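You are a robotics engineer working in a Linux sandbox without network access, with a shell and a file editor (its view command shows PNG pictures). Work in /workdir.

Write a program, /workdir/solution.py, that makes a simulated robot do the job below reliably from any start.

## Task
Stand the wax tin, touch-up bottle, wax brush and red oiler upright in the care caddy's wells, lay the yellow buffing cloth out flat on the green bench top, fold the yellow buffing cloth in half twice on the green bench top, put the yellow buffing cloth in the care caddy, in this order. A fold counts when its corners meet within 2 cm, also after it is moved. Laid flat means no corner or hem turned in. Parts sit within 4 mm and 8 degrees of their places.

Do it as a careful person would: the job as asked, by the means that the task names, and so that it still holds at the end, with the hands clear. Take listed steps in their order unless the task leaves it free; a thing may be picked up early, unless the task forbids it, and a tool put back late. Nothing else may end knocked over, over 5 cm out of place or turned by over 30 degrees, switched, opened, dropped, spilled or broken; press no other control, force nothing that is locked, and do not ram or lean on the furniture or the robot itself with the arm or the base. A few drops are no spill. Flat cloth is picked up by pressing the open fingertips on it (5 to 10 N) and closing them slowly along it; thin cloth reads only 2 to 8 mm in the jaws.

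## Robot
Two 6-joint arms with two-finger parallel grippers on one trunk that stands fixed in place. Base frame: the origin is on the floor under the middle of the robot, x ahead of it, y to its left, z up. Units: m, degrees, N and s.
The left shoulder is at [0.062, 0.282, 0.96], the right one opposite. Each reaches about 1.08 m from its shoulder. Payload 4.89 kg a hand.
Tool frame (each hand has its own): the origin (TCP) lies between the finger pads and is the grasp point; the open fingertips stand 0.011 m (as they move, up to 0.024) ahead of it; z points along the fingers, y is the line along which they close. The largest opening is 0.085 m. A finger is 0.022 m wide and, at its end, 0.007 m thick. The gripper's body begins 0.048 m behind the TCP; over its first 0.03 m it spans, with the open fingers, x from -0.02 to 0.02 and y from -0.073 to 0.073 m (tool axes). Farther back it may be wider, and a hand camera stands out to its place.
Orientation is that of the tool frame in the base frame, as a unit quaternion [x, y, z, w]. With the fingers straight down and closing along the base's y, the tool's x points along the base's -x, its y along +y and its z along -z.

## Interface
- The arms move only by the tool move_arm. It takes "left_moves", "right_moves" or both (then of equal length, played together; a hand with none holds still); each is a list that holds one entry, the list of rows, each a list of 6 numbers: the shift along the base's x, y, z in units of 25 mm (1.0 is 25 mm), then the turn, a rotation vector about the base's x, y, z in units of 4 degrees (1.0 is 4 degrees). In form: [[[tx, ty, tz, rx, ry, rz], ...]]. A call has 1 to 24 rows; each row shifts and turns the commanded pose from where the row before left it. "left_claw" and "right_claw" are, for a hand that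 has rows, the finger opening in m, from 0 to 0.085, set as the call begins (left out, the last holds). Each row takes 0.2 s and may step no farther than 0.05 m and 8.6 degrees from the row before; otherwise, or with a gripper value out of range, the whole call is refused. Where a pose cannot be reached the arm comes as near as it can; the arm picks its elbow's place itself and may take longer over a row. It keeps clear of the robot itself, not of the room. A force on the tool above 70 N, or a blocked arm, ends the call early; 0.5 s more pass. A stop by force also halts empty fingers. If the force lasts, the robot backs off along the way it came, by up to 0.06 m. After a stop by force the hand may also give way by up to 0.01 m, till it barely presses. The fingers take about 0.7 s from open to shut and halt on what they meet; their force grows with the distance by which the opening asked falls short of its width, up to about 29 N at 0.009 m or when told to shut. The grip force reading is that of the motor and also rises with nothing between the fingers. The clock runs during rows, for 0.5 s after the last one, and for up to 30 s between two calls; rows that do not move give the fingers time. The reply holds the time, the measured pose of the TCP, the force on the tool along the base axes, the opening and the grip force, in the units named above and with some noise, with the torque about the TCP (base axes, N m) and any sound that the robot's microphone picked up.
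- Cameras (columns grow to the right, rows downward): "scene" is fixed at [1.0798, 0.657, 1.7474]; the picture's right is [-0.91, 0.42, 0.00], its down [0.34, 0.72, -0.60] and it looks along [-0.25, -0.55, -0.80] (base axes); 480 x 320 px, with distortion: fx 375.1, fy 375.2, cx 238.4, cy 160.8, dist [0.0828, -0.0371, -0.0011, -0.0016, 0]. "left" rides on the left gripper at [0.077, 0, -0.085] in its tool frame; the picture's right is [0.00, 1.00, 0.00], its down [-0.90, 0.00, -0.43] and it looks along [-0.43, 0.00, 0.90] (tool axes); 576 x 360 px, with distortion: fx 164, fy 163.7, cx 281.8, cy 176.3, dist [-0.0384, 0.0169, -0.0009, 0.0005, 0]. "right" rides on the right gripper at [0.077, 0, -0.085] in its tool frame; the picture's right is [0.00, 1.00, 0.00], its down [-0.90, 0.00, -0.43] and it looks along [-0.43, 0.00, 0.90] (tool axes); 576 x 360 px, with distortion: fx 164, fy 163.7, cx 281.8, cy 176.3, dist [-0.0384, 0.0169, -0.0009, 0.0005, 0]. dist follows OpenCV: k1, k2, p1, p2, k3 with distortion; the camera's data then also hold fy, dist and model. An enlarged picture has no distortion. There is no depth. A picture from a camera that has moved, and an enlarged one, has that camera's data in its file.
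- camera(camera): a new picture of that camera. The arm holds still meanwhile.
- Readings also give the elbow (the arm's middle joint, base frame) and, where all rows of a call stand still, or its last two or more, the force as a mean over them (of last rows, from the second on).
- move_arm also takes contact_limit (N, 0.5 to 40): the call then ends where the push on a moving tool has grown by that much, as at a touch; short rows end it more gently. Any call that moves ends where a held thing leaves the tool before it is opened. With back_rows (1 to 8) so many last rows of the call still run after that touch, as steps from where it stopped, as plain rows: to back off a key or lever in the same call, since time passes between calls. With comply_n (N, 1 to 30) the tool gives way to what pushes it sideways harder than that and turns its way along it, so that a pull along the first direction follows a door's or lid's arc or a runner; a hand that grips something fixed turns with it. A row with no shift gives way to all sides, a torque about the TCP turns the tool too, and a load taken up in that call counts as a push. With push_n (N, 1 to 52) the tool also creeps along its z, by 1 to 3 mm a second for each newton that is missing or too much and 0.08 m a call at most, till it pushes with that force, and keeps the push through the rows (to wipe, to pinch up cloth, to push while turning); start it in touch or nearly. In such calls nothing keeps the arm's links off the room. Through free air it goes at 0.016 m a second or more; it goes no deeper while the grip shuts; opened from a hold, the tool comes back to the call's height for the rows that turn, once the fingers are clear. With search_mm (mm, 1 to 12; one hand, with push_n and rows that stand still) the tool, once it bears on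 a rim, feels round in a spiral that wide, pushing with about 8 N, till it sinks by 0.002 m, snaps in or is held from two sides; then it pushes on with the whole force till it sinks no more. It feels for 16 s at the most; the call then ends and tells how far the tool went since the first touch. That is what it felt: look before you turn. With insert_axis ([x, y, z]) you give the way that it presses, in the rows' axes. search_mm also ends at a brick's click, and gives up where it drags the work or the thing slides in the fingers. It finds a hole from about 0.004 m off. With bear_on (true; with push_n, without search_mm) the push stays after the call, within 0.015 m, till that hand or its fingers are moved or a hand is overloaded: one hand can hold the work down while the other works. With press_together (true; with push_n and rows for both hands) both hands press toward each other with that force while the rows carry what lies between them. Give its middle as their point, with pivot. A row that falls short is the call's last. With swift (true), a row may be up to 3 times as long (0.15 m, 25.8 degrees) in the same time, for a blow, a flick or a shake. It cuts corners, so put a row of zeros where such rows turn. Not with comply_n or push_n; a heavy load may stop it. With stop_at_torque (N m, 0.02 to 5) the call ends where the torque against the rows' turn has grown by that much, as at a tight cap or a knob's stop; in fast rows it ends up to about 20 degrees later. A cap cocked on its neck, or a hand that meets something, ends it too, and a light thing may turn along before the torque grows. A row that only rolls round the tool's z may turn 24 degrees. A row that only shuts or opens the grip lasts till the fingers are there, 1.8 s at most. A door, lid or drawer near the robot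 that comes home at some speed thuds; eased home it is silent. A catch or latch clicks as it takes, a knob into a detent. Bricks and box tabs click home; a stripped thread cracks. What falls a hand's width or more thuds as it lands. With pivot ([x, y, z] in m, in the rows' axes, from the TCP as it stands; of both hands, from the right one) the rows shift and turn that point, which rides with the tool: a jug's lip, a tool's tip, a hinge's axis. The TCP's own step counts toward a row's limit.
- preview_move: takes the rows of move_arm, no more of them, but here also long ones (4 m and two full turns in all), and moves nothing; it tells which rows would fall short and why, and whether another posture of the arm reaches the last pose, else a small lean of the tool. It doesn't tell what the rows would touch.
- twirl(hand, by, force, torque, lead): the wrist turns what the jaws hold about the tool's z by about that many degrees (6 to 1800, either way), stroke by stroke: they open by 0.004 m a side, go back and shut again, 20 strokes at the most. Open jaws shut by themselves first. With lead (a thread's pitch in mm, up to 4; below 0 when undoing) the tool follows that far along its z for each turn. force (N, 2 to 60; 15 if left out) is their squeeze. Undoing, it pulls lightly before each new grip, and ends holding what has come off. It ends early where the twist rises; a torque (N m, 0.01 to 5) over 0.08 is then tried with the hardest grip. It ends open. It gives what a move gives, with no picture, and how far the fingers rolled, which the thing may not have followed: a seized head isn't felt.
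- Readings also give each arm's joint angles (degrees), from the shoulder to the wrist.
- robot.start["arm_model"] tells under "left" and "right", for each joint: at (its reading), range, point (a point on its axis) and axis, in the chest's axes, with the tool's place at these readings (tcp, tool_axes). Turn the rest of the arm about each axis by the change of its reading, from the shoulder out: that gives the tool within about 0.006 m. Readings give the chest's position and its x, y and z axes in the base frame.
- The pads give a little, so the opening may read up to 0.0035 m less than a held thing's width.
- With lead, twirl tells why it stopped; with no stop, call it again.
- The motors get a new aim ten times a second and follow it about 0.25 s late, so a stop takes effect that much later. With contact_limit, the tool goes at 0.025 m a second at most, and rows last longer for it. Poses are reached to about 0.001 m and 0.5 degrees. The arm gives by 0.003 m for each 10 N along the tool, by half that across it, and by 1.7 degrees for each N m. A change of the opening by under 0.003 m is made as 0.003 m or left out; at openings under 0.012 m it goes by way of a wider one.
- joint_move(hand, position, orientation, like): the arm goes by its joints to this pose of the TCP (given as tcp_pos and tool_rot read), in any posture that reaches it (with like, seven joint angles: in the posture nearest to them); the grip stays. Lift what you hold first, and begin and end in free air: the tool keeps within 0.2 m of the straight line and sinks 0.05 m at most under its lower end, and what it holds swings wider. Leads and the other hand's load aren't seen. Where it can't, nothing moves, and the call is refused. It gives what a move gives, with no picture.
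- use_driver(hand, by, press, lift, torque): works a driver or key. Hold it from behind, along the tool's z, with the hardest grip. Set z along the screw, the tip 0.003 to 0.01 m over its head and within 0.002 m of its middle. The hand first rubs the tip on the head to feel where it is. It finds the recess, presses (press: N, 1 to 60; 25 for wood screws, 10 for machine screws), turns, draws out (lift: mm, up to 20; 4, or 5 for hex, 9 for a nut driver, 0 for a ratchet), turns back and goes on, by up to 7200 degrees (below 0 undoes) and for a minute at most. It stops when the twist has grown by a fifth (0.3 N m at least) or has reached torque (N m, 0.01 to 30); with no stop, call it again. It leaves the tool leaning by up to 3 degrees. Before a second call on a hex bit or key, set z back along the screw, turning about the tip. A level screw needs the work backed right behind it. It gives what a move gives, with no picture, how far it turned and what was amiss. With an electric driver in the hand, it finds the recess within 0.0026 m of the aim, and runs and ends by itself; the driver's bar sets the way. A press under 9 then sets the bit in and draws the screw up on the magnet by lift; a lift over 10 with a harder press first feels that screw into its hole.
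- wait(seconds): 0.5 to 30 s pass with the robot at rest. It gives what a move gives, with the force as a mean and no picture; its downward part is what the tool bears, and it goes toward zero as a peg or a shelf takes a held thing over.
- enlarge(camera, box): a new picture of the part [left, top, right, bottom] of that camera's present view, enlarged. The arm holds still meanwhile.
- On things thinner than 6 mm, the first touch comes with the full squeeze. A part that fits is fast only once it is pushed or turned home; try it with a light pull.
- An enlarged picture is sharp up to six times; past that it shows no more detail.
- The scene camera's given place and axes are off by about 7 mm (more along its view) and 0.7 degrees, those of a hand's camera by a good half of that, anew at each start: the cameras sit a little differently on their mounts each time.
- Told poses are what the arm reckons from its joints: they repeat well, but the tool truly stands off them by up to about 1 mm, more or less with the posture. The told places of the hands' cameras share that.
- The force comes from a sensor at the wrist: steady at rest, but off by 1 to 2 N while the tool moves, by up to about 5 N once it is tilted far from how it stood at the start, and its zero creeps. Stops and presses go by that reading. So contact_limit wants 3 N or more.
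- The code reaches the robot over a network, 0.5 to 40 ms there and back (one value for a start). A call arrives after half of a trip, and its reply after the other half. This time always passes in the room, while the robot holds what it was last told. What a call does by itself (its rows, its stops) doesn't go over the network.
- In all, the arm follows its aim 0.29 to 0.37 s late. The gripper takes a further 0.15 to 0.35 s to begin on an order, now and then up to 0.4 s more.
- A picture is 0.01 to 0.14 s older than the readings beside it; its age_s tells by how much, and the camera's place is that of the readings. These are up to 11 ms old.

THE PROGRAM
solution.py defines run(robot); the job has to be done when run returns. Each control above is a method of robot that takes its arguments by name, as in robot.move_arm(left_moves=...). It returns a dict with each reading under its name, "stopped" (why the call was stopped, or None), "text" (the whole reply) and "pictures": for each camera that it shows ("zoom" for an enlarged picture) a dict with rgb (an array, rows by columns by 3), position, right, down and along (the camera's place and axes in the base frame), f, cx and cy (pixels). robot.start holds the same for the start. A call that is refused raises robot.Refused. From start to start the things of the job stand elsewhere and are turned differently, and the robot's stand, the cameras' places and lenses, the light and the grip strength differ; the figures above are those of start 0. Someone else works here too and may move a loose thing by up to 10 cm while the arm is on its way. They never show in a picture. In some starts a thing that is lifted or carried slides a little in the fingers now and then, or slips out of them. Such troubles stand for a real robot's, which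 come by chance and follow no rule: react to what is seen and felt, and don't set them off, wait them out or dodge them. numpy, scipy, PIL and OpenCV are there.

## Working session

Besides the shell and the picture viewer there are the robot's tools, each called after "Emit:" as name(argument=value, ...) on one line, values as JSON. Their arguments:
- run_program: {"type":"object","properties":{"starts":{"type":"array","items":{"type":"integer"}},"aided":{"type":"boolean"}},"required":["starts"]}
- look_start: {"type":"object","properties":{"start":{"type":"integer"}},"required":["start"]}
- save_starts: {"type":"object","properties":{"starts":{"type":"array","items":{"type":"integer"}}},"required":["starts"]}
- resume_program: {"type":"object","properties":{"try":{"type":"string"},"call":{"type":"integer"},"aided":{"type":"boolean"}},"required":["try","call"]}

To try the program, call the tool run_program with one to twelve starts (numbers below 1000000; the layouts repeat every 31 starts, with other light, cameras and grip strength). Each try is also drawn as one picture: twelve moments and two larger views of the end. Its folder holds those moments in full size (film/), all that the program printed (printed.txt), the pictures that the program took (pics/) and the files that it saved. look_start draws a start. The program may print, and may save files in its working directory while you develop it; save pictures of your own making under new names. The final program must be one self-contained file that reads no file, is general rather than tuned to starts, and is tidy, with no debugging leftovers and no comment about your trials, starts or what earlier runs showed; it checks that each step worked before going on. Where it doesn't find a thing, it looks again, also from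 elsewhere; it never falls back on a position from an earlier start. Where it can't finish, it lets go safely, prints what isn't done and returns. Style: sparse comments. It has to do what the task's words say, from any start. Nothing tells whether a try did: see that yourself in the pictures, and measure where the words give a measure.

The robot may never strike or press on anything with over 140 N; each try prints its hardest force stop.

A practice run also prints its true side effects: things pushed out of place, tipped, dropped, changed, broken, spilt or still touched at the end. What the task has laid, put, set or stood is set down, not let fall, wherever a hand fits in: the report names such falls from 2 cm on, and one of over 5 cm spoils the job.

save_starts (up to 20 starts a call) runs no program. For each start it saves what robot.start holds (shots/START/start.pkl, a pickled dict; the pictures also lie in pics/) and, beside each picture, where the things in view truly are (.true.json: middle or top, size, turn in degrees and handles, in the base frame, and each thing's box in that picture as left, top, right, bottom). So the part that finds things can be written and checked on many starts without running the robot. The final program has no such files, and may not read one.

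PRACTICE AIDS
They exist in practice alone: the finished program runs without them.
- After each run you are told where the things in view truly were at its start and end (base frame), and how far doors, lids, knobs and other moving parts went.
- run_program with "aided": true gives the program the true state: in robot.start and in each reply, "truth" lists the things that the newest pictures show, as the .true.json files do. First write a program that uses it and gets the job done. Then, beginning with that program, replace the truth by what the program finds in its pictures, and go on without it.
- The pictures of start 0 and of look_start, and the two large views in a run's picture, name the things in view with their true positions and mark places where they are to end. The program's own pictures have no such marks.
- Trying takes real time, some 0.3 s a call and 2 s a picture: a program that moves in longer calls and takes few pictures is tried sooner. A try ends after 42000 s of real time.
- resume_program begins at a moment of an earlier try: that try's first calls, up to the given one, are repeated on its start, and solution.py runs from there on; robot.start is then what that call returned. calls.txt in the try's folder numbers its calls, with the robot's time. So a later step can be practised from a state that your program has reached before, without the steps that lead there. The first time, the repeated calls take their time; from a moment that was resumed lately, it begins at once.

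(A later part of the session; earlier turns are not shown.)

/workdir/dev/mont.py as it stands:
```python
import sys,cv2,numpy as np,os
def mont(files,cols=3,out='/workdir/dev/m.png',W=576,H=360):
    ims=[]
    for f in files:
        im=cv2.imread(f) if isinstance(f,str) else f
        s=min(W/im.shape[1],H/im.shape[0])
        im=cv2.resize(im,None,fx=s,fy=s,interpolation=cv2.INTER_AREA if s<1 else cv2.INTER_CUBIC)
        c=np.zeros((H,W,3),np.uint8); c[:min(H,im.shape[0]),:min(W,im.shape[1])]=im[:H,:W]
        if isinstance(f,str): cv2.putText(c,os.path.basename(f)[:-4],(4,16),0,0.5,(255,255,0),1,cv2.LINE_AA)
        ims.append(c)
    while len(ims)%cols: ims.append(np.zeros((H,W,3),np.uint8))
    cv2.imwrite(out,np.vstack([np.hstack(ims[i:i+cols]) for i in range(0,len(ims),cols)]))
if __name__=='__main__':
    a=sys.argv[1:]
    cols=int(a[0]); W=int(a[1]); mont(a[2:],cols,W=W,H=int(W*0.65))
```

```bash
cd /workdir; cat src/a_base.py src/b_arm.py src/c_view.py
```

```text
"""Fill the care caddy: stand four items in its wells, then spread, fold and stow the cloth."""
from collections import namedtuple

import cv2
import numpy as np
from scipy.ndimage import gaussian_filter1d, minimum_filter1d
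from scipy.optimize import minimize
from scipy.spatial.transform import Rotation

BENCH_Z = 0.74
RIM_Z, FLOOR_Z = BENCH_Z + 0.026, BENCH_Z + 0.006
UP = np.array([0., 0., 1.])
SIDE = {'left': 1, 'right': -1}
OTHER = {'left': 'right', 'right': 'left'}


class Trouble(Exception):
    """A step did not go as planned."""


# ---------------------------------------------------------------- geometry

def vec(*a):
    return np.array(a, float)


def norm(v):
    return np.linalg.norm(v, axis=-1)


def unit(v):
    return v / (norm(v)[..., None] + 1e-12)


def heading(deg):
    a = np.radians(deg)
    return np.stack([np.cos(a), np.sin(a), 0 * a], -1)


def azimuth(v):
    return float(np.degrees(np.arctan2(v[1], v[0])))


def angle(a, b):
    return np.degrees(np.arccos(np.clip((unit(a) * unit(b)).sum(-1), -1, 1)))


def wrap(a, period=360.):
    return (a + period / 2) % period - period / 2


def turn(axis, deg):
    return Rotation.from_rotvec(unit(axis) * np.radians(deg)).as_matrix()


def above(p, height):
    return vec(p[0], p[1], BENCH_Z + height)


def grid(*axes):
    return np.stack(np.meshgrid(*axes, indexing='ij'), -1)


def span(reach, step):
    n = int(round(reach / step))
    return np.arange(-n, n + 1) * step


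def cube(centre, *half):
    return centre + grid(*[(-h, h) for h in half]).reshape(-1, len(half))


def tool(yaw=0., lean=0., toward=None):
    """Fingers down with the camera behind heading yaw, then leant to point toward a heading."""
    toward = yaw if toward is None else toward
    return turn(heading(toward - 90), lean) @ turn(UP, yaw) @ np.diag([-1., 1., -1.])


# ---------------------------------------------------------------- arm model

JOINT_RANGE = vec([-164, 164], [-89, 106], [0, 158], [-60, 267], [16, 164], [-170, 170])


def shoulder(hand):
    return vec(0.06, SIDE[hand] * 0.42, 0.96)


def tip(opening):
    """How far the fingertips stand ahead of the TCP."""
    return np.sqrt(0.057 ** 2 - (opening / 2 - 0.006) ** 2) - 0.033


def cross(a, b):
    return vec(a[1] * b[2] - a[2] * b[1], a[2] * b[0] - a[0] * b[2], a[0] * b[1] - a[1] * b[0])


def joints(hand, pose):
    """Joint angles of the elbow-up posture, the left arm mirrored; None if out of reach."""
    p, R = pose
    mirror = vec(1, -SIDE[hand], 1)
    z, x = R[:, 2] * mirror, R[:, 0] * mirror
    wrist = (p - shoulder(hand)) * mirror - 0.2421 * z
    radius = np.hypot(wrist[0], wrist[1])
    if radius < 0.15:
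        return None
    q1 = azimuth(wrist) - np.degrees(np.arcsin(0.134 / radius))
    out, across = heading(q1), heading(q1 + 90)
    link = unit(cross(z, across))
    u, h = (wrist - 0.1 * link) @ out, (wrist - 0.1 * link)[2]
    c = (u * u + h * h - 0.425 ** 2 - 0.392 ** 2) / (2 * 0.425 * 0.392)
    if abs(c) > 1:
        return None
    q3 = np.arccos(c)
    q2 = np.arctan2(u, h) - np.arctan2(0.392 * np.sin(q3), 0.425 + 0.392 * c)
    q4 = q2 + q3 + np.arctan2(link[2], link @ out)
    q5 = np.arccos(np.clip(z @ across, -1, 1))
    q6 = np.arctan2(cross(x, link) @ z, -link @ x)
    return np.r_[q1, np.degrees([q2, q3, q4, q5, q6])]


def reachable(hand, pose, bend=16., slack=0.):
    q = joints(hand, pose)
    return q is not None and q[2] > bend and bool(
        np.all((q > JOINT_RANGE[:, 0] - slack) & (q < JOINT_RANGE[:, 1] + slack)))


def radial(hand, p):
    """The heading of the arm's plane when the hand is over p."""
    d = (p - shoulder(hand))[:2]
    return azimuth(d) + SIDE[hand] * np.degrees(np.arcsin(0.134 / max(norm(d), 0.2)))


def attitude(hand, pose):
    """Yaw, unwrapped to the wrist's range, and the lean as a level vector."""
    p, R = pose
    lean, toward = angle(R[:, 2], -UP), azimuth(R[:, 2])
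    yaw = azimuth(turn(heading(toward - 90), -lean) @ R[:, 1]) - 90
    middle = radial(hand, p - 0.2421 * R[:, 2])
    return middle + wrap(yaw - middle), lean * heading(toward)


def blend(hand, a, b, steps):
    """Poses from a to b: the fingertips go straight and the wrist never winds past its end."""
    (yaw0, lean0), (yaw1, lean1) = attitude(hand, a), attitude(hand, b)
    start, end = a[0] + .02 * a[1][:, 2], b[0] + .02 * b[1][:, 2]
    upright = norm(a[1][2] - b[1][2]) < .03
    poses = []
    for t in np.arange(1, steps + 1) / steps:
        if upright:
            lean = turn(UP, t * (yaw1 - yaw0)) @ ((1 - t) * lean0 + t * turn(UP, yaw0 - yaw1) @ lean1)
        else:
            lean = (1 - t) * lean0 + t * lean1
        R = tool(yaw0 + t * (yaw1 - yaw0), norm(lean), azimuth(lean))
        poses.append((start + t * (end - start) - .02 * R[:, 2], R))
    return poses


def shifted(pose, by):
    return pose[0] + by, pose[1]


def pointing(hand, point, yaw, least=0):
    """The least leant pose that brings the shut fingertips to a point."""
    for lean in range(least, 80, 2):
        R = tool(yaw, lean, radial(hand, point))
        pose = point - tip(0) * R[:, 2], R
        if reachable(hand, pose, 24):
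            return pose
    raise Trouble(f'the {hand} hand cannot reach {point.round(2)}')


def hand_balls(opening):
    """Balls (x, y, z, radius) that cover the gripper, its camera and the wrist, in tool axes."""
    y, z = opening / 2, tip(opening)
    balls = [(0, 0, -.075, .03), (0, 0, -.12, .04), (0, 0, -.18, .04), (0, 0, -.25, .05),
             (.082, 0, -.096, .021), (-.042, 0, -.097, .026)]
    for s in (-1, 1):
        balls += [(0, s * (.035 + y * .6), -.045, .016), (0, s * .058, -.07, .018)]
        for x in (-1, 1):
            balls += [(x * .0075, s * (y + .0035), z - .0035, .0035), (x * .008, s * (y + .022), z - .053, .011)]
            balls += [(x * .004, s * (y + .007), z - back, .008) for back in (.013, .025, .037)]
    return np.array(balls)


def arm_balls(hand, pose, opening):
    balls = hand_balls(opening)
    balls[:, :3] = pose[0] + balls[:, :3] @ pose[1].T
    q = joints(hand, pose)
    if q is None:
        return balls
    out, across = heading(-SIDE[hand] * q[0]), heading(-SIDE[hand] * (q[0] + 90))
    upper, fore = np.radians([q[1], q[1] + q[2]])
    elbow = shoulder(hand) + .425 * (np.sin(upper) * out + np.cos(upper) * UP)
    wrist = elbow + .392 * (np.sin(fore) * out + np.cos(fore) * UP)
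    links = [(*(elbow + k * (wrist - elbow)), .045) for k in (.2, .4, .6, .8)]
    links += [(*(wrist + k * across), .048) for k in (-.02, .06, .14)]
    return np.vstack([balls, links, (*elbow, .07)])


def gap(a, b):
    return (norm(a[:, None, :3] - b[:, :3]) - a[:, 3:] - b[:, 3]).min()


# ---------------------------------------------------------------- pictures

class View:
    """A picture with its camera model."""

    def __init__(self, data):
        self.rgb = data['rgb']
        self.pos = np.array(data['position'], float)
        self.axes = np.array([data['right'], data['down'], data['along']], float)
        self.focal = vec(data['f'], data.get('fy', data['f']))
        self.centre = vec(data['cx'], data['cy'])
        self.dist = np.array(data.get('dist', np.zeros(5)), float)
        self.size = np.array(self.rgb.shape[1::-1])

    def corrected(self, mount):
        """Apply a mounting error, given as shift and turn in the camera's own axes."""
        self.pos = self.pos + mount[:3] @ self.axes
        self.axes = Rotation.from_rotvec(mount[3:]).as_matrix().T @ self.axes
        return self

    def px(self, points):
        c = (points - self.pos) @ self.axes.T
        depth = np.maximum(c[..., 2], 1e-3)
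        x, y = np.clip(c[..., 0] / depth, -3, 3), np.clip(c[..., 1] / depth, -3, 3)
        k1, k2, p1, p2, _ = self.dist
        rr = np.minimum(x * x + y * y, 2 * ((self.size / self.focal / 2) ** 2).sum())
        gain = 1 + rr * (k1 + rr * k2)
        uv = np.stack([x * gain + 2 * p1 * x * y + p2 * (rr + 2 * x * x),
                       y * gain + 2 * p2 * x * y + p1 * (rr + 2 * y * y)], -1)
        return np.where(c[..., 2:] > 1e-3, uv * self.focal + self.centre, -1e4)

    def ray(self, uv):
        K = np.array([[self.focal[0], 0, self.centre[0]], [0, self.focal[1], self.centre[1]], [0, 0, 1]])
        xy = cv2.undistortPoints(np.asarray(uv, float).reshape(-1, 1, 2), K, self.dist)[:, 0]
        return unit(np.c_[xy, np.ones(len(xy))] @ self.axes)

    def on(self, uv, z):
        d = self.ray(uv)
        return self.pos + d * (z - self.pos[2]) / np.minimum(d[:, 2:], -0.05)

    def logs(self, blur=1.):
        return np.log(cv2.GaussianBlur(self.rgb.astype(np.float32), (0, 0), blur) + 4)


def sample(image, uv, outside=0.):
    """Bilinear lookup of an image at an array of pixel positions."""
    flat = uv.reshape(-1, 2).astype(np.float32)
    padded = np.resize(flat, (-(-len(flat) // 1024), 1024, 2))
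    values = cv2.remap(image, padded, None, cv2.INTER_LINEAR, borderValue=(outside,) * 4)
    return values.reshape(-1, *image.shape[2:])[:len(flat)].reshape(uv.shape[:-1] + image.shape[2:])


def segment(a, b, n):
    return np.asarray(a) + np.linspace(0.1, 0.9, n)[:, None] * (np.asarray(b) - a)


def image_normals(view, points, tangents):
    t = unit(view.px(points + 1e-4 * tangents) - view.px(points))
    return np.stack([t[:, 1], -t[:, 0]], -1)


def pad_edges(opening):
    """Points and tangents on the outline of both finger pads, in tool axes, dark side to the left."""
    y, z = opening / 2, tip(opening)
    x = .0095
    corners = np.array([(x, y + .0065, z - .004), (x, y + .0065, z), (x, y, z), (-x, y, z), (-x, y, z - .035)])
    points, tangents = [], []
    for s in (1, -1):
        for a, b, n in zip(corners * (1, s, 1), corners[1:] * (1, s, 1), (2, 12, 16, 12)):
            points.append(segment(a, b, n))
            tangents.append(np.tile(unit(b - a) * s, (n, 1)))
    return np.vstack(points), np.vstack(tangents)


def mount_error(view, pose, opening):
    """Find how a hand camera really sits from where it shows the open finger pads."""
    p, R = pose
    points, tangents = pad_edges(opening)
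    points = p + points @ R.T
    normals = image_normals(view, points, tangents @ R.T)
    pixel = view.focal[0] / 164

    def contrast(shifts, roll, grey, width):
        moved = view.pos + (points - view.pos - shifts[..., None, :] @ view.axes) @ turn(view.axes[2], roll)
        uv = view.px(moved)
        step = sample(grey, uv - normals * width) - sample(grey, uv + normals * width)
        return np.clip(step, -.2, .8).mean(-1)

    shifts = grid(*[span(.009, .00075)] * 3).reshape(-1, 3)
    start = shifts[np.argmax(contrast(shifts, 0, view.logs(.7 * pixel).mean(2), 1.5 * pixel))]
    grey = cv2.GaussianBlur(view.rgb.astype(np.float32).mean(2), (0, 0), .8)
    grey /= 2 * np.median(grey)
    best = minimize(lambda x: .002 * x[3] ** 2 - contrast(x[:3] / 1000, x[3], grey, 1.), np.r_[start * 1000, 0],
                    method='Powell', options=dict(xtol=.02, ftol=1e-4))
    return np.r_[best.x[:3] / 1000, 0, 0, np.radians(best.x[3])], -best.fun
```

```bash
cd /workdir; cat src/d_rig.py src/g_clothsee.py
```

```text
# ---------------------------------------------------------------- the room and the robot

CADDY_HALF = vec(.112, .15)
WELL_ROW, TRAY_ROW, TRAY_HALF = .11, -.038, .106


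def in_caddy(caddy, u, w, z):
    return vec(caddy[0], caddy[1], z) + u * heading(caddy[2]) + w * heading(caddy[2] + 90)


class World:
    """What is known of the bench, the caddy (x, y, yaw) and the things that stand about."""

    def __init__(self):
        self.front, self.back, self.right, self.left = .5, 1.2, -.6, .6
        self.caddy = None
        self.posts = {}

    def caddy_distance(self, points):
        d = points - in_caddy(self.caddy, 0, 0, 0)
        local = np.stack([d @ heading(self.caddy[2]), d @ heading(self.caddy[2] + 90)], -1)
        return (np.abs(local) - CADDY_HALF).max(-1)

    def clearance(self, balls, skip=()):
        """Least distance of the balls from the room; fingertips may touch the bench."""
        P, r = balls[:, :3], balls[:, 3]
        finger = r < .01

        def solid(sideways, top):
            over = P[:, 2] - top
            return np.where((sideways > 0) & (over > 0), np.hypot(sideways, over), np.maximum(sideways, over))

        beside = self.front - P[:, 0]
        distances = [P[:, 1] - self.right + .03, self.back - P[:, 0], solid(beside, BENCH_Z - .02 * finger),
                     solid(np.maximum(beside, self.left + .08 - P[:, 1]), BENCH_Z + .07)]
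        if self.caddy is not None and 'caddy' not in skip:
            distances.append(solid(self.caddy_distance(P), RIM_Z - .008 * finger))
        for name, posts in self.posts.items():
            if name not in skip:
                distances += [solid(norm(P[:, :2] - (x, y)) - radius, top) for x, y, radius, top in posts]
        return (np.array(distances) - r).min()


class Rig:
    """The robot, with every path checked before it is run and every arrival after."""

    def __init__(self, robot):
        self.robot, self.now = robot, robot.start
        self.world = World()
        self.mount = {name: np.zeros(6) for name in ('scene', 'left', 'right')}
        self.lens = robot.start['pictures']

    def call(self, control, **arguments):
        try:
            reply = getattr(self.robot, control)(**arguments)
        except self.robot.Refused as refusal:
            raise Trouble(f'{control} was refused: {refusal}')
        if 'left_tcp_pos' in reply:
            self.now = reply
        trace(self, control, reply)  #DEV
        return reply

    def pose(self, hand):
        return np.array(self.now[hand + '_tcp_pos']), Rotation.from_quat(self.now[hand + '_tool_rot']).as_matrix()

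    def width(self, hand):
        return self.now[hand + '_grip_width']

    def tips(self, hand):
        p, R = self.pose(hand)
        return p + tip(self.width(hand)) * R[:, 2]

    def yaw(self, hand):
        return attitude(hand, self.pose(hand))[0]

    def track(self, paths, speed):
        """Cut the legs of the hands' paths into rows that the robot accepts."""
        track = {hand: [self.pose(hand)] for hand in paths}
        for leg in range(max(map(len, paths.values()))):
            goals = {hand: path[min(leg, len(path) - 1)] for hand, path in paths.items()}
            steps = 1
            while True:
                poses = {hand: [track[hand][-1]] + blend(hand, track[hand][-1], goals[hand], steps) for hand in paths}
                rows = np.vstack([self.rows(p) for p in poses.values()])
                excess = max(norm(rows[:, :3]).max() * .125 / speed, norm(rows[:, 3:]).max() / 2.1)
                if excess <= 1 and (steps > 1 or excess < .9):
                    break
                steps = max(steps + 1, int(steps * excess))
            for hand in paths:
                track[hand] += poses[hand][1:]
        return track

    @staticmethod
    def rows(poses):
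        return np.array([np.r_[(q - p) / .025, Rotation.from_matrix(Q @ R.T).as_rotvec(degrees=True) / 4]
                         for (p, R), (q, Q) in zip(poses, poses[1:])])

    def fault(self, track, claw=None, skip=()):
        """Why a track must not be run, or None. It may start closer to things than it may come."""
        opening = {hand: max(self.width(hand), (claw or {}).get(hand, 0)) for hand in SIDE}
        balls = {hand: arm_balls(hand, self.pose(hand), opening[hand]) for hand in SIDE}
        least_gap = min(.012, gap(*balls.values()) - .003)
        least = {hand: min(.001, self.world.clearance(balls[hand], skip) - .002) for hand in track}
        for poses in list(zip(*track.values()))[1:]:
            for hand, pose in zip(track, poses):
                if not reachable(hand, pose, 4, 4):
                    return f'the {hand} hand would leave its reach at {pose[0].round(2)}'
                balls[hand] = arm_balls(hand, pose, opening[hand])
                if self.world.clearance(balls[hand], skip) < least[hand]:
                    return f'the {hand} arm would touch something at {pose[0].round(2)}'
            if gap(*balls.values()) < least_gap:
                return f'the arms would meet at {poses[0][0].round(2)}'

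    def move(self, paths, speed=.24, claw=None, rest=0, skip=(), touch=None):
        """Run paths (lists of poses). With touch, stop at that force and tell whether it came."""
        track = self.track(paths, speed)
        fault = self.fault(track, claw, skip)
        if fault:
            raise Trouble(fault)
        rows = {hand: self.rows(poses).tolist() + [[0.] * 6] * rest for hand, poses in track.items()}
        options = {hand + '_claw': float(opening) for hand, opening in (claw or {}).items()}
        if touch:
            options['contact_limit'] = touch
        for first in range(0, len(next(iter(rows.values()))), 24):
            moves = {hand + '_moves': [rows[hand][first:first + 24]] for hand in rows}
            stopped = self.call('move_arm', **moves, **options)['stopped']
            if stopped and touch and 'left the tool' not in stopped and 'passed its limit' not in stopped:
                return True
            if stopped:
                raise Trouble(stopped)
            for hand, poses in track.items():
                p, R = poses[min(first + 24, len(poses) - 1)]
                if norm(self.pose(hand)[0] - p) > .012 or np.trace(self.pose(hand)[1] @ R.T) < 2.99:
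                    raise Trouble(f'the {hand} hand did not arrive')
        return False

    def still(self, claw, rows=2, **options):
        """Set the fingers while the hands stay where they are."""
        for hand, opening in claw.items():
            options.update({hand + '_moves': [[[0.] * 6] * rows], hand + '_claw': float(opening)})
        return self.call('move_arm', **options)

    def rise(self, hands, height, **options):
        """Draw the fingertips straight up to a height over the bench."""
        paths = {}
        for hand in hands:
            goal = above(self.tips(hand), height)
            if goal[2] > self.tips(hand)[2] + .004:
                pose = shifted(self.pose(hand), goal - self.tips(hand))
                paths[hand] = [pose if reachable(hand, pose) else pointing(hand, goal, self.yaw(hand))]
        if paths:
            self.move(paths, **options)

    def picture(self, camera, points=None):
        """A picture of the whole view, or enlarged to the given points."""
        if points is None:
            return View(self.call('camera', camera=camera)['pictures'][camera]).corrected(self.mount[camera])
        whole = View(self.lens[camera])
        if camera != 'scene':
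            p, R = self.pose(camera)
            whole.pos, whole.axes = p + R @ (.077, 0, -.085), vec((0, 1, 0), (-.903, 0, -.43), (-.43, 0, .903)) @ R.T
        uv = whole.corrected(self.mount[camera]).px(points)
        low = np.clip(np.floor(uv.min(0)), 0, whole.size - 24)
        high = np.clip(np.ceil(uv.max(0)), low + 24, whole.size)
        reply = self.call('enlarge', camera=camera, box=[int(n) for n in (*low, *high)])
        return View(reply['pictures']['zoom']).corrected(self.mount[camera])

    def calibrate(self, hand):
        p, R = self.pose(hand)
        self.mount[hand] = np.zeros(6)
        view = self.picture(hand, p + cube(vec(0, 0, -.006), .026, .062, .02) @ R.T)
        self.mount[hand], contrast = mount_error(view, (p, R), min(self.width(hand), .085))
        note('mount', hand, (self.mount[hand] * 1000).round(1), round(contrast, 2))  #DEV
        return contrast > .1

    def park(self, *hands):
        self.rise(hands, .14)
        for hand in hands:
            spot = vec(.47, .56, 1.02) if hand == 'left' else vec(.52, -.36, 1.02)
            self.move({hand: [pointing(hand, spot, 0)]}, claw={hand: .085})


# ---------------------------------------------------------------- seeing the cloth

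CLOTH = 0.33
Corner = namedtuple('Corner', 'point inward angle flaw')


def tints(view):
    """Log ratios of red and of blue to green."""
    logs = view.logs()
    return logs[..., 0] - logs[..., 1], logs[..., 2] - logs[..., 1]


def yellow_contour(view):
    red, blue = tints(view)
    mask = cv2.morphologyEx(((red > 0) & (blue < -.43)).astype(np.uint8), cv2.MORPH_CLOSE, np.ones((3, 3), np.uint8))
    contours = cv2.findContours(mask, cv2.RETR_EXTERNAL, cv2.CHAIN_APPROX_NONE)[0]
    contour = max(contours, key=cv2.contourArea, default=None)
    if contour is None or cv2.contourArea(contour) < 150:
        raise Trouble('the cloth is not in view')
    return contour[:, 0].astype(float)


def outline(view, height=.002):
    """The cloth's outline on the bench, anticlockwise, a point every millimetre."""
    P = view.on(yellow_contour(view), BENCH_Z + height)
    P = gaussian_filter1d(P, 1., axis=0, mode='wrap')
    if cv2.contourArea(P[:, :2].astype(np.float32), True) < 0:
        P = P[::-1]
    P = np.vstack([P, P[:1]])
    along = np.r_[0, np.cumsum(norm(np.diff(P, axis=0)))]
    return np.stack([np.interp(np.arange(0, along[-1], .001), along, P[:, i]) for i in range(3)], -1)


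def area(P):
    return cv2.contourArea(P[:, :2].astype(np.float32))


def fit_line(points):
    """Middle, direction (first point to last) and scatter."""
    middle = points.mean(0)
    _, spread, axes = np.linalg.svd(points - middle, full_matrices=False)
    return middle, axes[0] * np.sign(axes[0] @ (points[-1] - points[0])), spread[1] / np.sqrt(len(points))


def meet(p, d, q, e):
    return p + d * cross(q - p, e)[2] / (cross(d, e)[2] + 1e-9)


def corners_of(view, P):
    """Pointed places of an outline, those most like a flat corner of the cloth first."""
    ahead, behind = np.roll(P, -16, 0) - P, np.roll(P, 16, 0) - P
    bend = np.where(np.cross(ahead, behind)[:, 2] > 0, angle(ahead, behind), 180)
    red, grey = tints(view)[0], view.logs().mean(2)
    found = []
    for i in np.flatnonzero((bend == minimum_filter1d(bend, 25, mode='wrap')) & (bend < 145)):
        (p, d, rough_a), (q, e, rough_b) = [fit_line(P[(i + s * np.arange(5, 30)) % len(P)]) for s in (1, -1)]
        opening, inward = angle(d, e), unit(unit(p - P[i]) + unit(q - P[i]))
        near = P[(i + np.arange(-8, 9)) % len(P)]
        point = near[np.argmin(near @ inward)]
        around = point + .01 * heading(azimuth(-inward) + span(90, 30))
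        if (sample(red, view.px(around)) < -.06).mean() < .8:
            continue
        inside = point + np.vstack([r * heading(azimuth(inward) + span(30, 10)) for r in (.012, .02, .028, .036)])
        blunt = min(norm(near - meet(p, d, q, e)).min(), .02)
        flaw = (max(blunt - .0015, 0) / .002 + max(rough_a + rough_b - .0005, 0) / .001 + max(opening - 97, 0) / 12
                + max(78 - opening, 0) / 20 + sample(grey, view.px(inside)).std() / .12)
        found.append(Corner(point, inward, opening, flaw))
    return sorted(found, key=lambda c: c.flaw)


def quadrangle(P):
    """The four corners, anticlockwise, of the straight sides that fit an outline best."""
    a = np.argmax(norm(P - P.mean(0)))
    P = np.roll(P, -a, 0)
    c = np.argmax(norm(P - P[0]))
    offset = np.cross(P[c] - P[0], P - P[0])[:, 2]
    ends = [0, np.argmin(offset), c, np.argmax(offset), len(P)]
    if min(np.diff(ends)) < 40:
        return None
    lines = [fit_line(P[i + (j - i) // 8:j - (j - i) // 8])[:2] for i, j in zip(ends, ends[1:])]
    return np.array([meet(*lines[i - 1], *lines[i]) for i in range(4)])


def sides(Q):
    return norm(np.roll(Q, -1, 0) - Q)


def unevenness(P):
    """How far an outline is from that of the cloth lying flat; up to 1 is flat."""
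    Q = quadrangle(P)
    if Q is None:
        return 99.
    blunt = max(norm(P - corner).min() for corner in Q)
    skew = abs(norm(Q[0] - Q[2]) - norm(Q[1] - Q[3]))
    note('   shape', (sides(Q) * 1000).round(), 'blunt %.0f skew %.0f area %.3f' % (blunt * 1000, skew * 1000, area(P) / .09))  #DEV
    return max(blunt / .009, (CLOTH - sides(Q).min()) / .014, skew / .035, (1 - area(P) / CLOTH ** 2) / .05)
```

```bash
cd /workdir; cat src/h_cloth.py dev/x2.py dev/devlib.py dev/build.sh dev/guard2.py dev/lg.sh
```

```text
# ---------------------------------------------------------------- handling the cloth

JAW, BITE, HELD = .03, .010, .015


def work_middle(world):
    """Where the cloth is to lie flat: at the front of the bench, left of the caddy."""
    caddy = max(in_caddy(world.caddy, u, w, 0)[1] for u, w in cube(vec(0, 0), *CADDY_HALF))
    return above((world.front + .185, min(max(caddy + .26, .11), world.left - .17)), 0)


def holds(rig, hand):
    return .0008 < rig.width(hand) < .02


def need_hold(rig, *hands):
    for hand in hands:
        if not holds(rig, hand):
            raise Trouble(f'the cloth is not in the {hand} hand')


def survey(rig, spot, half=.24):
    """Look down on the cloth with the left hand; gives the picture and the outline."""
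    rig.rise(['left'], .12)
    for _ in range(3):
        eye = above((min(spot[0] + .02, .95), np.clip(spot[1], 0, .5)), .26)
        rig.move({'left': [pointing('left', eye, 0)]}, claw={'left': .085})
        view = rig.picture('left', cube(spot, half, half, 0))
        try:
            P = outline(view)
            uv = view.px(P)
            if uv.min() > 2 and np.all(uv.max(0) < view.size - 3):
                break
        except Trouble:
            pass
        P = outline(rig.picture('left'))
        spot, half = (P.min(0) + P.max(0)) / 2, half + .04
    else:
        raise Trouble('the cloth is not wholly in view')
    show_cloth(rig, view, P)  #DEV
    return view, P


def pinch_poses(rig, hand, point, inward, yaw, jaw=JAW, bite=BITE, lean=0):
    """Fingertips on the bench astride a corner, closing along its bisector; best choices first."""
    options = []
    for skew in (0, -15, 15, -30, 30):
        for facing in azimuth(inward) + skew + vec(90, -90):
            facing = radial(hand, point) + wrap(facing - radial(hand, point))
            toward = facing + 180 * (abs(facing - radial(hand, point)) > 90)
            for tilt in range(lean, 42, 3):
                R = tool(facing, tilt, toward)
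                pose = above(point + bite * inward, .011 * np.sin(np.radians(tilt))) - tip(jaw) * R[:, 2], R
                if reachable(hand, pose, 20) and reachable(hand, shifted(pose, .09 * UP), 10):
                    if rig.world.clearance(arm_balls(hand, pose, jaw)) > .003:
                        options.append((abs(skew) / 15 + tilt / 15 + abs(facing - yaw) / 60, pose))
                    break
    if not options:
        raise Trouble(f'the {hand} hand cannot get at the corner at {point.round(2)}')
    return [pose for _, pose in sorted(options, key=lambda option: option[0])]


def closer_look(rig, hand, corner, within=.035):
    view = rig.picture(hand, cube(corner.point, .06, .06, 0))
    near = [c for c in corners_of(view, outline(view)) if norm(c.point - corner.point) < within]
    if not near:
        raise Trouble('the corner is not where it was')
    corner = min(near, key=lambda c: c.flaw + norm(c.point - corner.point) / .015)
    show_corner(rig, hand, view, corner)  #DEV
    return corner


def press_and_close(rig, hand, pose, jaw):
    rig.move({hand: [shifted(pose, .04 * UP), shifted(pose, .008 * UP)]}, speed=.15, claw={hand: jaw})
    rig.move({hand: [shifted(pose, -.005 * UP)]}, touch=4)
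    rig.still({hand: jaw}, 1, push_n=7)
    rig.still({hand: 0}, 3, push_n=7)
    note('   pinch', hand, rig.width(hand), 'lean %.0f' % angle(pose[1][:, 2], -UP), 'z %.4f' % rig.tips(hand)[2])  #DEV
    return holds(rig, hand)


def pinch(rig, hand, corner, yaw):
    """Take a corner, with a larger bite after each miss; gives the corner as it was last seen."""
    for jaw, bite in ((JAW, BITE), (.04, .014), (.055, .022)):
        rig.rise([hand], .085)
        pose = pinch_poses(rig, hand, corner.point, corner.inward, yaw, jaw, bite)[0]
        rig.move({hand: [shifted(pose, .09 * UP)]}, claw={hand: .06})
        corner = closer_look(rig, hand, corner)
        pose = pinch_poses(rig, hand, corner.point, corner.inward, rig.yaw(hand), jaw, bite)[0]
        if press_and_close(rig, hand, pose, jaw):
            return corner
        rig.still({hand: jaw})
    raise Trouble('the corner will not be pinched')


def let_go(rig, *hands, jaw=JAW):
    rig.still({hand: jaw for hand in hands}, 4)
    rig.rise(hands, .09, speed=.15)


def carry(rig, stops, speed=.2):
    """Lead the holding hands through stops: for each hand a list of (fingertip point, yaw)."""
    rig.move({hand: [pointing(hand, *stop) for stop in path] for hand, path in stops.items()}, speed)
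    need_hold(rig, *stops)


def stretch(rig, middle, yaws, most):
    """Hold the cloth up between the hands and draw it taut; gives the span."""
    start = min(norm(rig.tips('left') - rig.tips('right')), most - .08)
    rig.rise(SIDE, .08)
    carry(rig, {hand: [(middle + vec(0, s * start / 2, 0), yaws[hand])] for hand, s in SIDE.items()})
    rig.move({hand: [pointing(hand, middle + vec(0, s * most / 2, 0), yaws[hand])] for hand, s in SIDE.items()}, touch=3)
    need_hold(rig, *SIDE)
    length = norm(rig.tips('left') - rig.tips('right'))
    note('   taut %.3f' % length)  #DEV
    show_cloth(rig)  #DEV
    return length


def hanging_length(rig):
    """How far the cloth hangs below the left hand, seen from the right one."""
    top = rig.tips('left')
    view = rig.picture('right')
    rays = view.ray(yellow_contour(view))
    level = unit((top - view.pos) * (1, 1, 0))
    ahead = rays @ level
    heights = view.pos[2] + rays[:, 2] * ((top - view.pos) @ level) / np.maximum(ahead, .1)
    return float(np.clip(top[2] - heights.min(), .15, .46))


def draw_out(rig, corner):
    """Hang the cloth from the left hand, trail it on the bench and take its end with the right."""
    x, y, _ = work_middle(rig.world) - (.05, .14, 0)
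    pinch(rig, 'left', corner, 0)
    rig.rise(['left'], .12)
    watch = above((x - .22, y - .16), .24)
    toward = azimuth(vec(x, y) - watch[:2])
    rig.move({'left': [pointing('left', above((x, y), .48), 0)], 'right': [(watch, tool(toward, 65))]}, rest=2)
    need_hold(rig, 'left')
    length = hanging_length(rig)
    note('   hangs %.3f' % length)  #DEV
    show_cloth(rig)  #DEV
    stops = [(0, length + .01), (.08, length - .05), (.22, length - .1), (.3, max(length - .22, .06))]
    carry(rig, {'left': [(above((x, y + dy), height), 0) for dy, height in stops]}, .16)
    end = above((x, y + .06), 0)
    rig.move({'right': [pointing('right', above(end + (.03, -.02, 0), .16), 0)]}, claw={'right': .085})
    view = rig.picture('right', cube(end, .13, .13, 0))
    tips = [c for c in corners_of(view, outline(view)) if norm(c.point - end) < .16]
    if not tips:
        raise Trouble('the end of the cloth is not to be seen')
    pinch(rig, 'right', min(tips, key=lambda c: c.point[1] / .012 + c.flaw), 0)


def lay_across(rig, length):
    """Draw the taut cloth down toward the robot; gives the middle of the line it was held along."""
    world, y = rig.world, work_middle(rig.world)[1]
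    across = min(length, 2 * (world.left + .02 - y))
    line = vec(np.sqrt(length ** 2 - across ** 2), across, 0)
    end = above((world.front + .045 + line[0] / 2, y), .008)
    trail = unit(cross(line, UP))
    carry(rig, {hand: [(end + s * line / 2 + back * trail + height * UP, azimuth(line) - 90)
                       for back, height in ((.26, .23), (0, 0))] for hand, s in SIDE.items()}, .14)
    return end + .23 * trail


def lay_flat(rig):
    """With a hem taut between the hands, trail the cloth away from the robot and let it go."""
    middle = work_middle(rig.world)
    length = stretch(rig, middle + (-.13, 0, .33), {'left': -90, 'right': 90}, .34)
    half = min(length - .006, CLOTH - HELD) / 2
    stops = ((-.16, .32, 90), (-.03, .22, 70), (.15, .004, 45))
    carry(rig, {hand: [(middle + (x, s * half, height), -s * yaw) for x, height, yaw in stops]
                for hand, s in SIDE.items()}, .15)
    let_go(rig, *SIDE)


def open_from_corner(rig, corner):
    """From one corner to the opposite one, to a triangle, to a hem, to the cloth lying open."""
    draw_out(rig, corner)
    length = stretch(rig, work_middle(rig.world) + (.03, 0, .26), {'left': 0, 'right': 0}, .46)
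    apex = lay_across(rig, length - .012)
    let_go(rig, 'left')
    if length < .37:
        return let_go(rig, 'right')
    rig.move({'left': [pointing('left', above(apex + (.02, 0, 0), .17), 0)]}, claw={'left': .085})
    view = rig.picture('left', cube(apex, .14, .14, 0))
    show_cloth(rig)  #DEV
    tips = [c for c in corners_of(view, outline(view)) if norm(c.point - apex) < .11]
    if not tips:
        return let_go(rig, 'right')
    pinch(rig, 'left', min(tips, key=lambda c: c.flaw + norm(c.point - apex) / .04), -90)
    lay_flat(rig)


def hem_pairs(rig, corners):
    """Pairs of corners (left hand's, right hand's) that may end one hem, likeliest first."""
    pairs = []
    for a in corners:
        for b in corners:
            line = a.point - b.point
            if .17 < norm(line) < CLOTH + .02 and -20 < azimuth(line) < 140:
                try:
                    grips = [arm_balls(hand, pinch_poses(rig, hand, c.point, c.inward, -s * 90)[0], .06)
                             for (hand, s), c in zip(SIDE.items(), (a, b))]
                except Trouble:
                    continue
                if gap(*grips) > .03:
                    square = abs(angle(a.inward, -line) - 45) + abs(angle(b.inward, line) - 45)
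                    pairs.append((a.flaw + b.flaw + abs(CLOTH - norm(line)) / .04 + square / 40, a, b))
    return sorted(pairs, key=lambda pair: pair[0])


def give_up_hold(rig):
    """Lower whatever the hands still hold onto the bench, let it go and draw back."""
    middle = work_middle(rig.world)
    hands = [hand for hand in SIDE if holds(rig, hand)]
    empty = [hand for hand in SIDE if hand not in hands]
    if empty:
        rig.still({hand: .06 for hand in empty})
        rig.park(*empty)
    high = [hand for hand in hands if rig.tips(hand)[2] > BENCH_Z + .03]
    if high:
        rig.move({hand: [pointing(hand, middle + (-.06, SIDE[hand] * .1, height), rig.yaw(hand))
                         for height in (rig.tips(hand)[2] - BENCH_Z, .025)] for hand in hands}, .15)
    if hands:
        let_go(rig, *hands, jaw=.05)
        rig.park(*hands)


def spread(rig, rounds=4):
    """Work the cloth until it lies flat; gives its corners."""
    for _ in range(rounds):
        try:
            rig.park('right')
            view, P = survey(rig, work_middle(rig.world))
            if unevenness(P) <= 1:
                return quadrangle(P)
            corners = corners_of(view, P)
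            pairs = hem_pairs(rig, corners)
            note('ROUND', _, 'area %.2f' % (area(P) / .09), 'flaws', [round(float(c.flaw), 1) for c in corners[:5]], 'pairs', [round(float(p[0]), 1) for p in pairs[:3]], 'call', rig.n)  #DEV
            if pairs and pairs[0][0] < 6 and area(P) > .4 * CLOTH ** 2:
                pinch(rig, 'left', pairs[0][1], -90)
                pinch(rig, 'right', pairs[0][2], 90)
                lay_flat(rig)
            elif corners:
                open_from_corner(rig, corners[0])
        except Trouble as trouble:
            note('TROUBLE', trouble)  #DEV
            give_up_hold(rig)
    rig.park('right'); view, P = survey(rig, work_middle(rig.world))  #DEV
    if unevenness(P) <= 1: return quadrangle(P)  #DEV
    raise Trouble('the cloth does not lie flat')

def attach(robot):
    rig=Rig(robot); rig.lens=dict(rig.lens)
    for h in ('scene','left','right'): rig.lens[h]=robot.camera(camera=h)['pictures'][h]
    rig.now=robot.wait(seconds=.5); true_world(rig)
    for h in SIDE:
        if rig.width(h)>.08: rig.calibrate(h)
    note('ITEMS DONE',work_middle(rig.world)); return rig
def own(rig):
    rig.picture('scene'); return np.array(true(rig,'cloth')['own_corners'])
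def trial(rig,h,k,jaw,over,how,force=7):
    C=own(rig); c=Corner(above(C[k],.002),unit((C.mean(0)-C[k])*(1,1,0)),90,0)
    rig.move({h:[shifted(pinch_poses(rig,h,c.point,c.inward,0)[0],.09*UP)]},claw={h:.06})
    c=closer_look(rig,h,c); pose=pinch_poses(rig,h,c.point,c.inward,rig.yaw(h),jaw,jaw/2+over)[0]
    rig.move({h:[shifted(pose,.04*UP),shifted(pose,.008*UP)]},speed=.15,claw={h:jaw}); rig.move({h:[shifted(pose,-.005*UP)]},touch=4)
    rig.still({h:jaw},1,push_n=force); t=rig.now['time_s']; rig.still({h:0},3,push_n=force); t=rig.now['time_s']-t; w=rig.width(h); P=rig.pose(h)
    rig.move({h:[shifted(P,.045*UP)]}); D=own(rig)-rig.tips(h); keep(rig.picture(h,cube(rig.tips(h),.04,.04,.03)),tag='held')
    note('TRIAL',k,jaw,over,how,'w',w,rig.width(h),'t %.1f'%t,'corner in/up',round(1000*D[k]@c.inward),round(1000*D[k][2]),'others z',((D[:,2]+rig.tips(h)[2]-.74)*1000).round())
    if how=='air':
        rig.move({h:[shifted(P,.006*UP)]},speed=.1); let_go(rig,h,jaw=jaw)
    else:
        rig.move({h:[shifted(P,.004*UP)]},speed=.1); rig.still({h:0},2,push_n=4); rig.still({h:jaw},4,push_n=4)
        rig.move({h:[shifted(rig.pose(h),-c.inward*jaw*.4)]},speed=.05); rig.rise([h],.09)
    rig.still({h:.06}); C=own(rig); note('   moved',((C[k]-c.point)*1000).round(),true(rig,'cloth')['lies_open'])
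    try: closer_look(rig,h,c)
    except Trouble as e: note(e)
def run(robot):
    rig=attach(robot)
    for i,(jaw,over,how) in enumerate([(.03,.004,'air'),(.03,.008,'air'),(.03,.013,'air'),(.022,.006,'air'),(.04,.006,'press'),(.04,-.002,'air'),(.03,.008,'press'),(.05,-.003,'air'),(.03,0,'air'),(.03,.013,'press')]):
        try: trial(rig,'left',(1,2)[i%2],jaw,over,how)
        except Trouble as e: note('TROUBLE',e); rig.still({'left':.06}); rig.rise(['left'],.1)


import time
_T0=time.time()
def note(*a):
    with open('log.txt','a') as f: f.write(' '.join(map(str,a))+'\n')
Rig.n=0; Rig.truth=None
def trace(rig,control,r):
    rig.n+=1
    if r.get('truth'): rig.truth=r['truth']
    extra=[l for l in r['text'].split('\n') if not l.startswith(('time_s','left_','right_','chest','left joints','right joints','taken','stops so far')) and 'times; it has' not in l and 'as much as was asked' not in l]
    if extra: note('   !',rig.n,control,' | '.join(extra)[:260])
def true(rig,name,key='centre'):
    return next((t for t in rig.truth or [] if name in t['name'] and key in t),None)
_K=[0]
def keep(view,marks=(),line=None,tag=''):
    im=view.rgb[...,::-1].copy()
    if line is not None: cv2.polylines(im,[view.px(line).round().astype(np.int32)],True,(255,0,255),1)
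    for c in marks:
        a,b=view.px(np.array([c.point,c.point+.02*c.inward])).round().astype(int); cv2.line(im,tuple(a),tuple(b),(255,0,0),1,cv2.LINE_AA); cv2.putText(im,'%.1f'%c.flaw,tuple(a+(4,-4)),0,.5,(255,255,255),1,cv2.LINE_AA)
    _K[0]+=1; cv2.imwrite('v%02d_%s.jpg'%(_K[0],tag),im)
def show_cloth(rig,view=None,P=None):
    if view is not None: keep(view,corners_of(view,P)[:5],None,'survey')
    elif rig.truth: rig.picture('scene')
    t=true(rig,'cloth')
    if t: note('   cloth',[[round(1000*x) for x in (c[0],c[1],c[2]-.74)] for c in t['own_corners']],t['lies_open'],'top',round(1000*(t['top_z']-.74)),'t=%.0f/%.0f'%(rig.now['time_s'],time.time()-_T0))
def show_corner(rig,hand,view,c):
    keep(view,[c],None,hand); t=true(rig,'cloth'); s=''
    if t:
        C=np.array(t['own_corners']); k=np.argmin(norm(C-c.point)); s='true %d off %s'%(k,((C[k]-c.point)*1000).round())
    note('   corner',hand,c.point[:2].round(3),'az %.0f angle %.0f flaw %.1f'%(azimuth(c.inward),c.angle,c.flaw),s)
def true_world(rig):
    rig.picture('scene'); W=rig.world; b=true(rig,'bench','top')['top']; c=true(rig,'caddy')
    W.front,W.back,W.right,W.left=b[0]-.315,b[0]+.315,b[1]-.51,b[1]+.51; W.caddy=vec(*c['centre'][:2],c['yaw'])
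    for n,r,h,u in (('tin',.028,.041,-.0747),('bottle',.018,.086,-.0075),('brush',.013,.083,.0451),('oiler',.011,.084,.0911)):
        W.posts[n]=[(*in_caddy(W.caddy,u,WELL_ROW,0)[:2],r,FLOOR_Z+h)]
#!/bin/bash
# build.sh MAIN : dev build of solution.py
cd /workdir
cat src/[a-y]_*.py dev/devlib.py $@ dev/guard2.py > solution.py && python3 -c "import solution"

_run=run
def run(robot):
    try: _run(robot)
    except Exception:
        import traceback; note('CRASH',traceback.format_exc())
    note('real %.0f'%(time.time()-_T0))
#!/bin/bash
# lg.sh RUN PATTERN WIDTH
for d in /workdir/runs/$1_*; do echo == ${d##*_}; grep -E "$2" $d/log.txt | sed -E 's/, /,/g' | cut -c1-${3:-150}; done
```

Emit:
resume_program(try="012_start47", call=150, aided=true)

```text
start 47: the program ran to its end; ended at 452 s after 173 calls; force stops 0; side effects: none; picture: runs/013_start47/film.png
truly, at the start (base frame, m): care caddy middle [0.932, -0.419, 0.753], turned 113.0 degrees; small wax tin middle [0.698, -0.165, 0.76], turned -55.0 degrees; touch-up bottle middle [0.742, 0.36, 0.783], turned 56.0 degrees; wax brush middle [0.643, 0.26, 0.782], turned -170.0 degrees; red oiler middle [0.755, 0.22, 0.782], turned -10.0 degrees; yellow buffing cloth middle [0.889, 0.203, 0.766], its own corners [[0.824, 0.195, 0.741], [0.891, 0.103, 0.741], [0.843, 0.183, 0.771], [0.859, 0.303, 0.741]], 16% lying open; green bench top top [0.92, -0.125, 0.74], turned -90.0 degrees; care caddy top [0.967, -0.404, 0.746], turned 113.0 degrees
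truly, at the end (base frame, m): care caddy middle [0.932, -0.419, 0.753], turned 113.0 degrees; small wax tin middle [0.861, -0.532, 0.766], turned -123.0 degrees; touch-up bottle middle [0.834, -0.469, 0.789], turned 57.0 degrees; wax brush middle [0.813, -0.421, 0.788], turned -167.0 degrees; red oiler middle [0.795, -0.377, 0.788], turned -90.0 degrees; yellow buffing cloth middle [0.789, 0.169, 0.743], its own corners [[0.903, 0.013, 0.741], [0.933, 0.332, 0.741], [0.603, 0.315, 0.741], [0.717, 0.036, 0.747]], 86% lying open; green bench top top [0.92, -0.125, 0.74], turned -90.0 degrees; care caddy top [0.967, -0.404, 0.746], turned 113.0 degrees; model drawer middle [0.704, 0.545, 0.765], turned -93.0 degrees; bed slat middle [0.89, 0.488, 0.753], turned -90.0 degrees; bed slat middle [0.89, 0.529, 0.753], turned -90.0 degrees; bed slat middle [0.89, 0.57, 0.753], turned -90.0 degrees; model drawer middle [0.704, 0.675, 0.765], turned -88.0 degrees; slat rest middle [0.89, 0.59, 0.745], turned -90.0 degrees; bed slat middle [0.89, 0.611, 0.753], turned -90.0 degrees
```

```bash
cd /workdir; bash dev/lg.sh 013 . 190; ls runs/013_start47 | head -60
```

```text
== start47
mount left [-0.8  3.3  0.2  0.   0.   0.8] 0.14
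mount right [ 3.8 -3.1  4.2  0.   0.  -1.9] 0.13
ITEMS DONE [0.79 0.11 0.74]
   corner left [0.955 0.26 ] az -144 angle 85 flaw 0.4 true 1 off [1. 0. 3.]
TRIAL 1 0.03 0.004 air w 0.0007 0.0005 t 6.1 corner in/up -31 -37 others z [1. 7. 3. 1.]
   moved [12.  4.  6.] 0.78
   corner left [0.967 0.263] az -150 angle 94 flaw 0.3 true 1 off [-0.  1.  6.]
   corner left [0.638 0.23 ] az -37 angle 96 flaw 0.2 true 2 off [0. 2. 1.]
TRIAL 2 0.03 0.008 air w 0.0007 0.0005 t 6.0 corner in/up -34 -43 others z [1. 2. 1. 7.]
   moved [-8.  8. -1.] 0.78
   corner left [0.631 0.236] az -37 angle 102 flaw 0.7 true 2 off [-1.  2. -1.]
   corner left [0.954 0.272] az -145 angle 93 flaw 0.3 true 1 off [ 2.  0. -0.]
TRIAL 1 0.03 0.013 air w 0.0024 0.0024 t 6.1 corner in/up -17 -12 others z [ 1. 31.  2.  7.]
   moved [ 5. -7. -0.] 0.81
   corner left [0.957 0.266] az -144 angle 105 flaw 1.2 true 1 off [ 2. -1. -0.]
   corner left [0.645 0.247] az -38 angle 103 flaw 0.7 true 2 off [ 0.  2. -0.]
TRIAL 2 0.022 0.006 air w 0.0 0.0 t 2.3 corner in/up -29 -41 others z [1. 2. 3. 4.]
   moved [-8.  9.  1.] 0.81
   corner left [0.638 0.254] az -40 angle 99 flaw 0.4 true 2 off [-1.  2.  1.]
   corner left [0.956 0.272] az -146 angle 103 flaw 0.9 true 1 off [ 2. -1. -0.]
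TRIAL 1 0.04 0.006 press w 0.0029 0.0029 t 6.1 corner in/up -18 -7 others z [ 1. 35.  1.  4.]
   moved [ 3.  7. -1.] 0.83
   corner left [0.958 0.28 ] az -145 angle 100 flaw 1.2 true 1 off [ 1. -1. -1.]
   corner left [0.643 0.259] az -37 angle 101 flaw 0.5 true 2 off [-0.  3. -1.]
TRIAL 2 0.04 -0.002 air w 0.0019 0.0019 t 2.1 corner in/up 0 4 others z [ 1.  2. 48.  7.]
   moved [-17.  15.  -1.] 0.82
   corner left [0.626 0.272] az -33 angle 99 flaw 0.7 true 2 off [ 0.  2. -1.]
   corner left [0.942 0.297] az -138 angle 102 flaw 0.7 true 1 off [ 1.  0. -0.]
TRIAL 1 0.03 0.008 press w 0.0024 0.0024 t 6.1 corner in/up -16 -11 others z [ 1. 32.  1.  7.]
   moved [ 9.  7. -0.] 0.86
   corner left [0.95  0.304] az -133 angle 98 flaw 0.3 true 1 off [ 1.  0. -0.]
   corner left [0.633 0.28 ] az -35 angle 105 flaw 0.8 true 2 off [ 1.  2. -1.]
TRIAL 2 0.05 -0.003 air w 0.0024 0.0024 t 6.1 corner in/up -1 3 others z [ 1.  2. 46.  7.]
   moved [-22.  13.  -1.] 0.83
   corner left [0.612 0.291] az -22 angle 104 flaw 1.9 true 2 off [-1.  2. -1.]
   corner left [0.931 0.32 ] az -137 angle 96 flaw 0.2 true 1 off [ 2. -0. -0.]
TRIAL 1 0.03 0 air w 0.0024 0.0024 t 6.1 corner in/up -6 -9 others z [ 1. 34.  1.  7.]
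   moved [10.  1. -1.] 0.86
   corner left [0.939 0.321] az -142 angle 125 flaw 3.2 true 1 off [ 2.  0. -1.]
   corner left [0.616 0.301] az -31 angle 96 flaw 0.4 true 2 off [ 1.  3. -1.]
TRIAL 2 0.03 0.013 press w 0.0007 0.0005 t 6.1 corner in/up -32 -43 others z [1. 1. 1. 7.]
   moved [-13.  14.  -1.] 0.86
the corner is not where it was
real 891
calls.txt
film
film.png
log.txt
pics
printed.txt
solution.py
v01_left.jpg
v02_held.jpg
v03_left.jpg
v04_left.jpg
v05_held.jpg
v06_left.jpg
v07_left.jpg
v08_held.jpg
v09_left.jpg
v10_left.jpg
v11_held.jpg
v12_left.jpg
v13_left.jpg
v14_held.jpg
v15_left.jpg
v16_left.jpg
v17_held.jpg
v18_left.jpg
v19_left.jpg
v20_held.jpg
v21_left.jpg
v22_left.jpg
v23_held.jpg
v24_left.jpg
v25_left.jpg
v26_held.jpg
v27_left.jpg
v28_left.jpg
v29_held.jpg
```

```bash
cd /workdir; python3 dev/mont.py 6 250 runs/013_start47/v*.jpg
```

```text
(no output)
```

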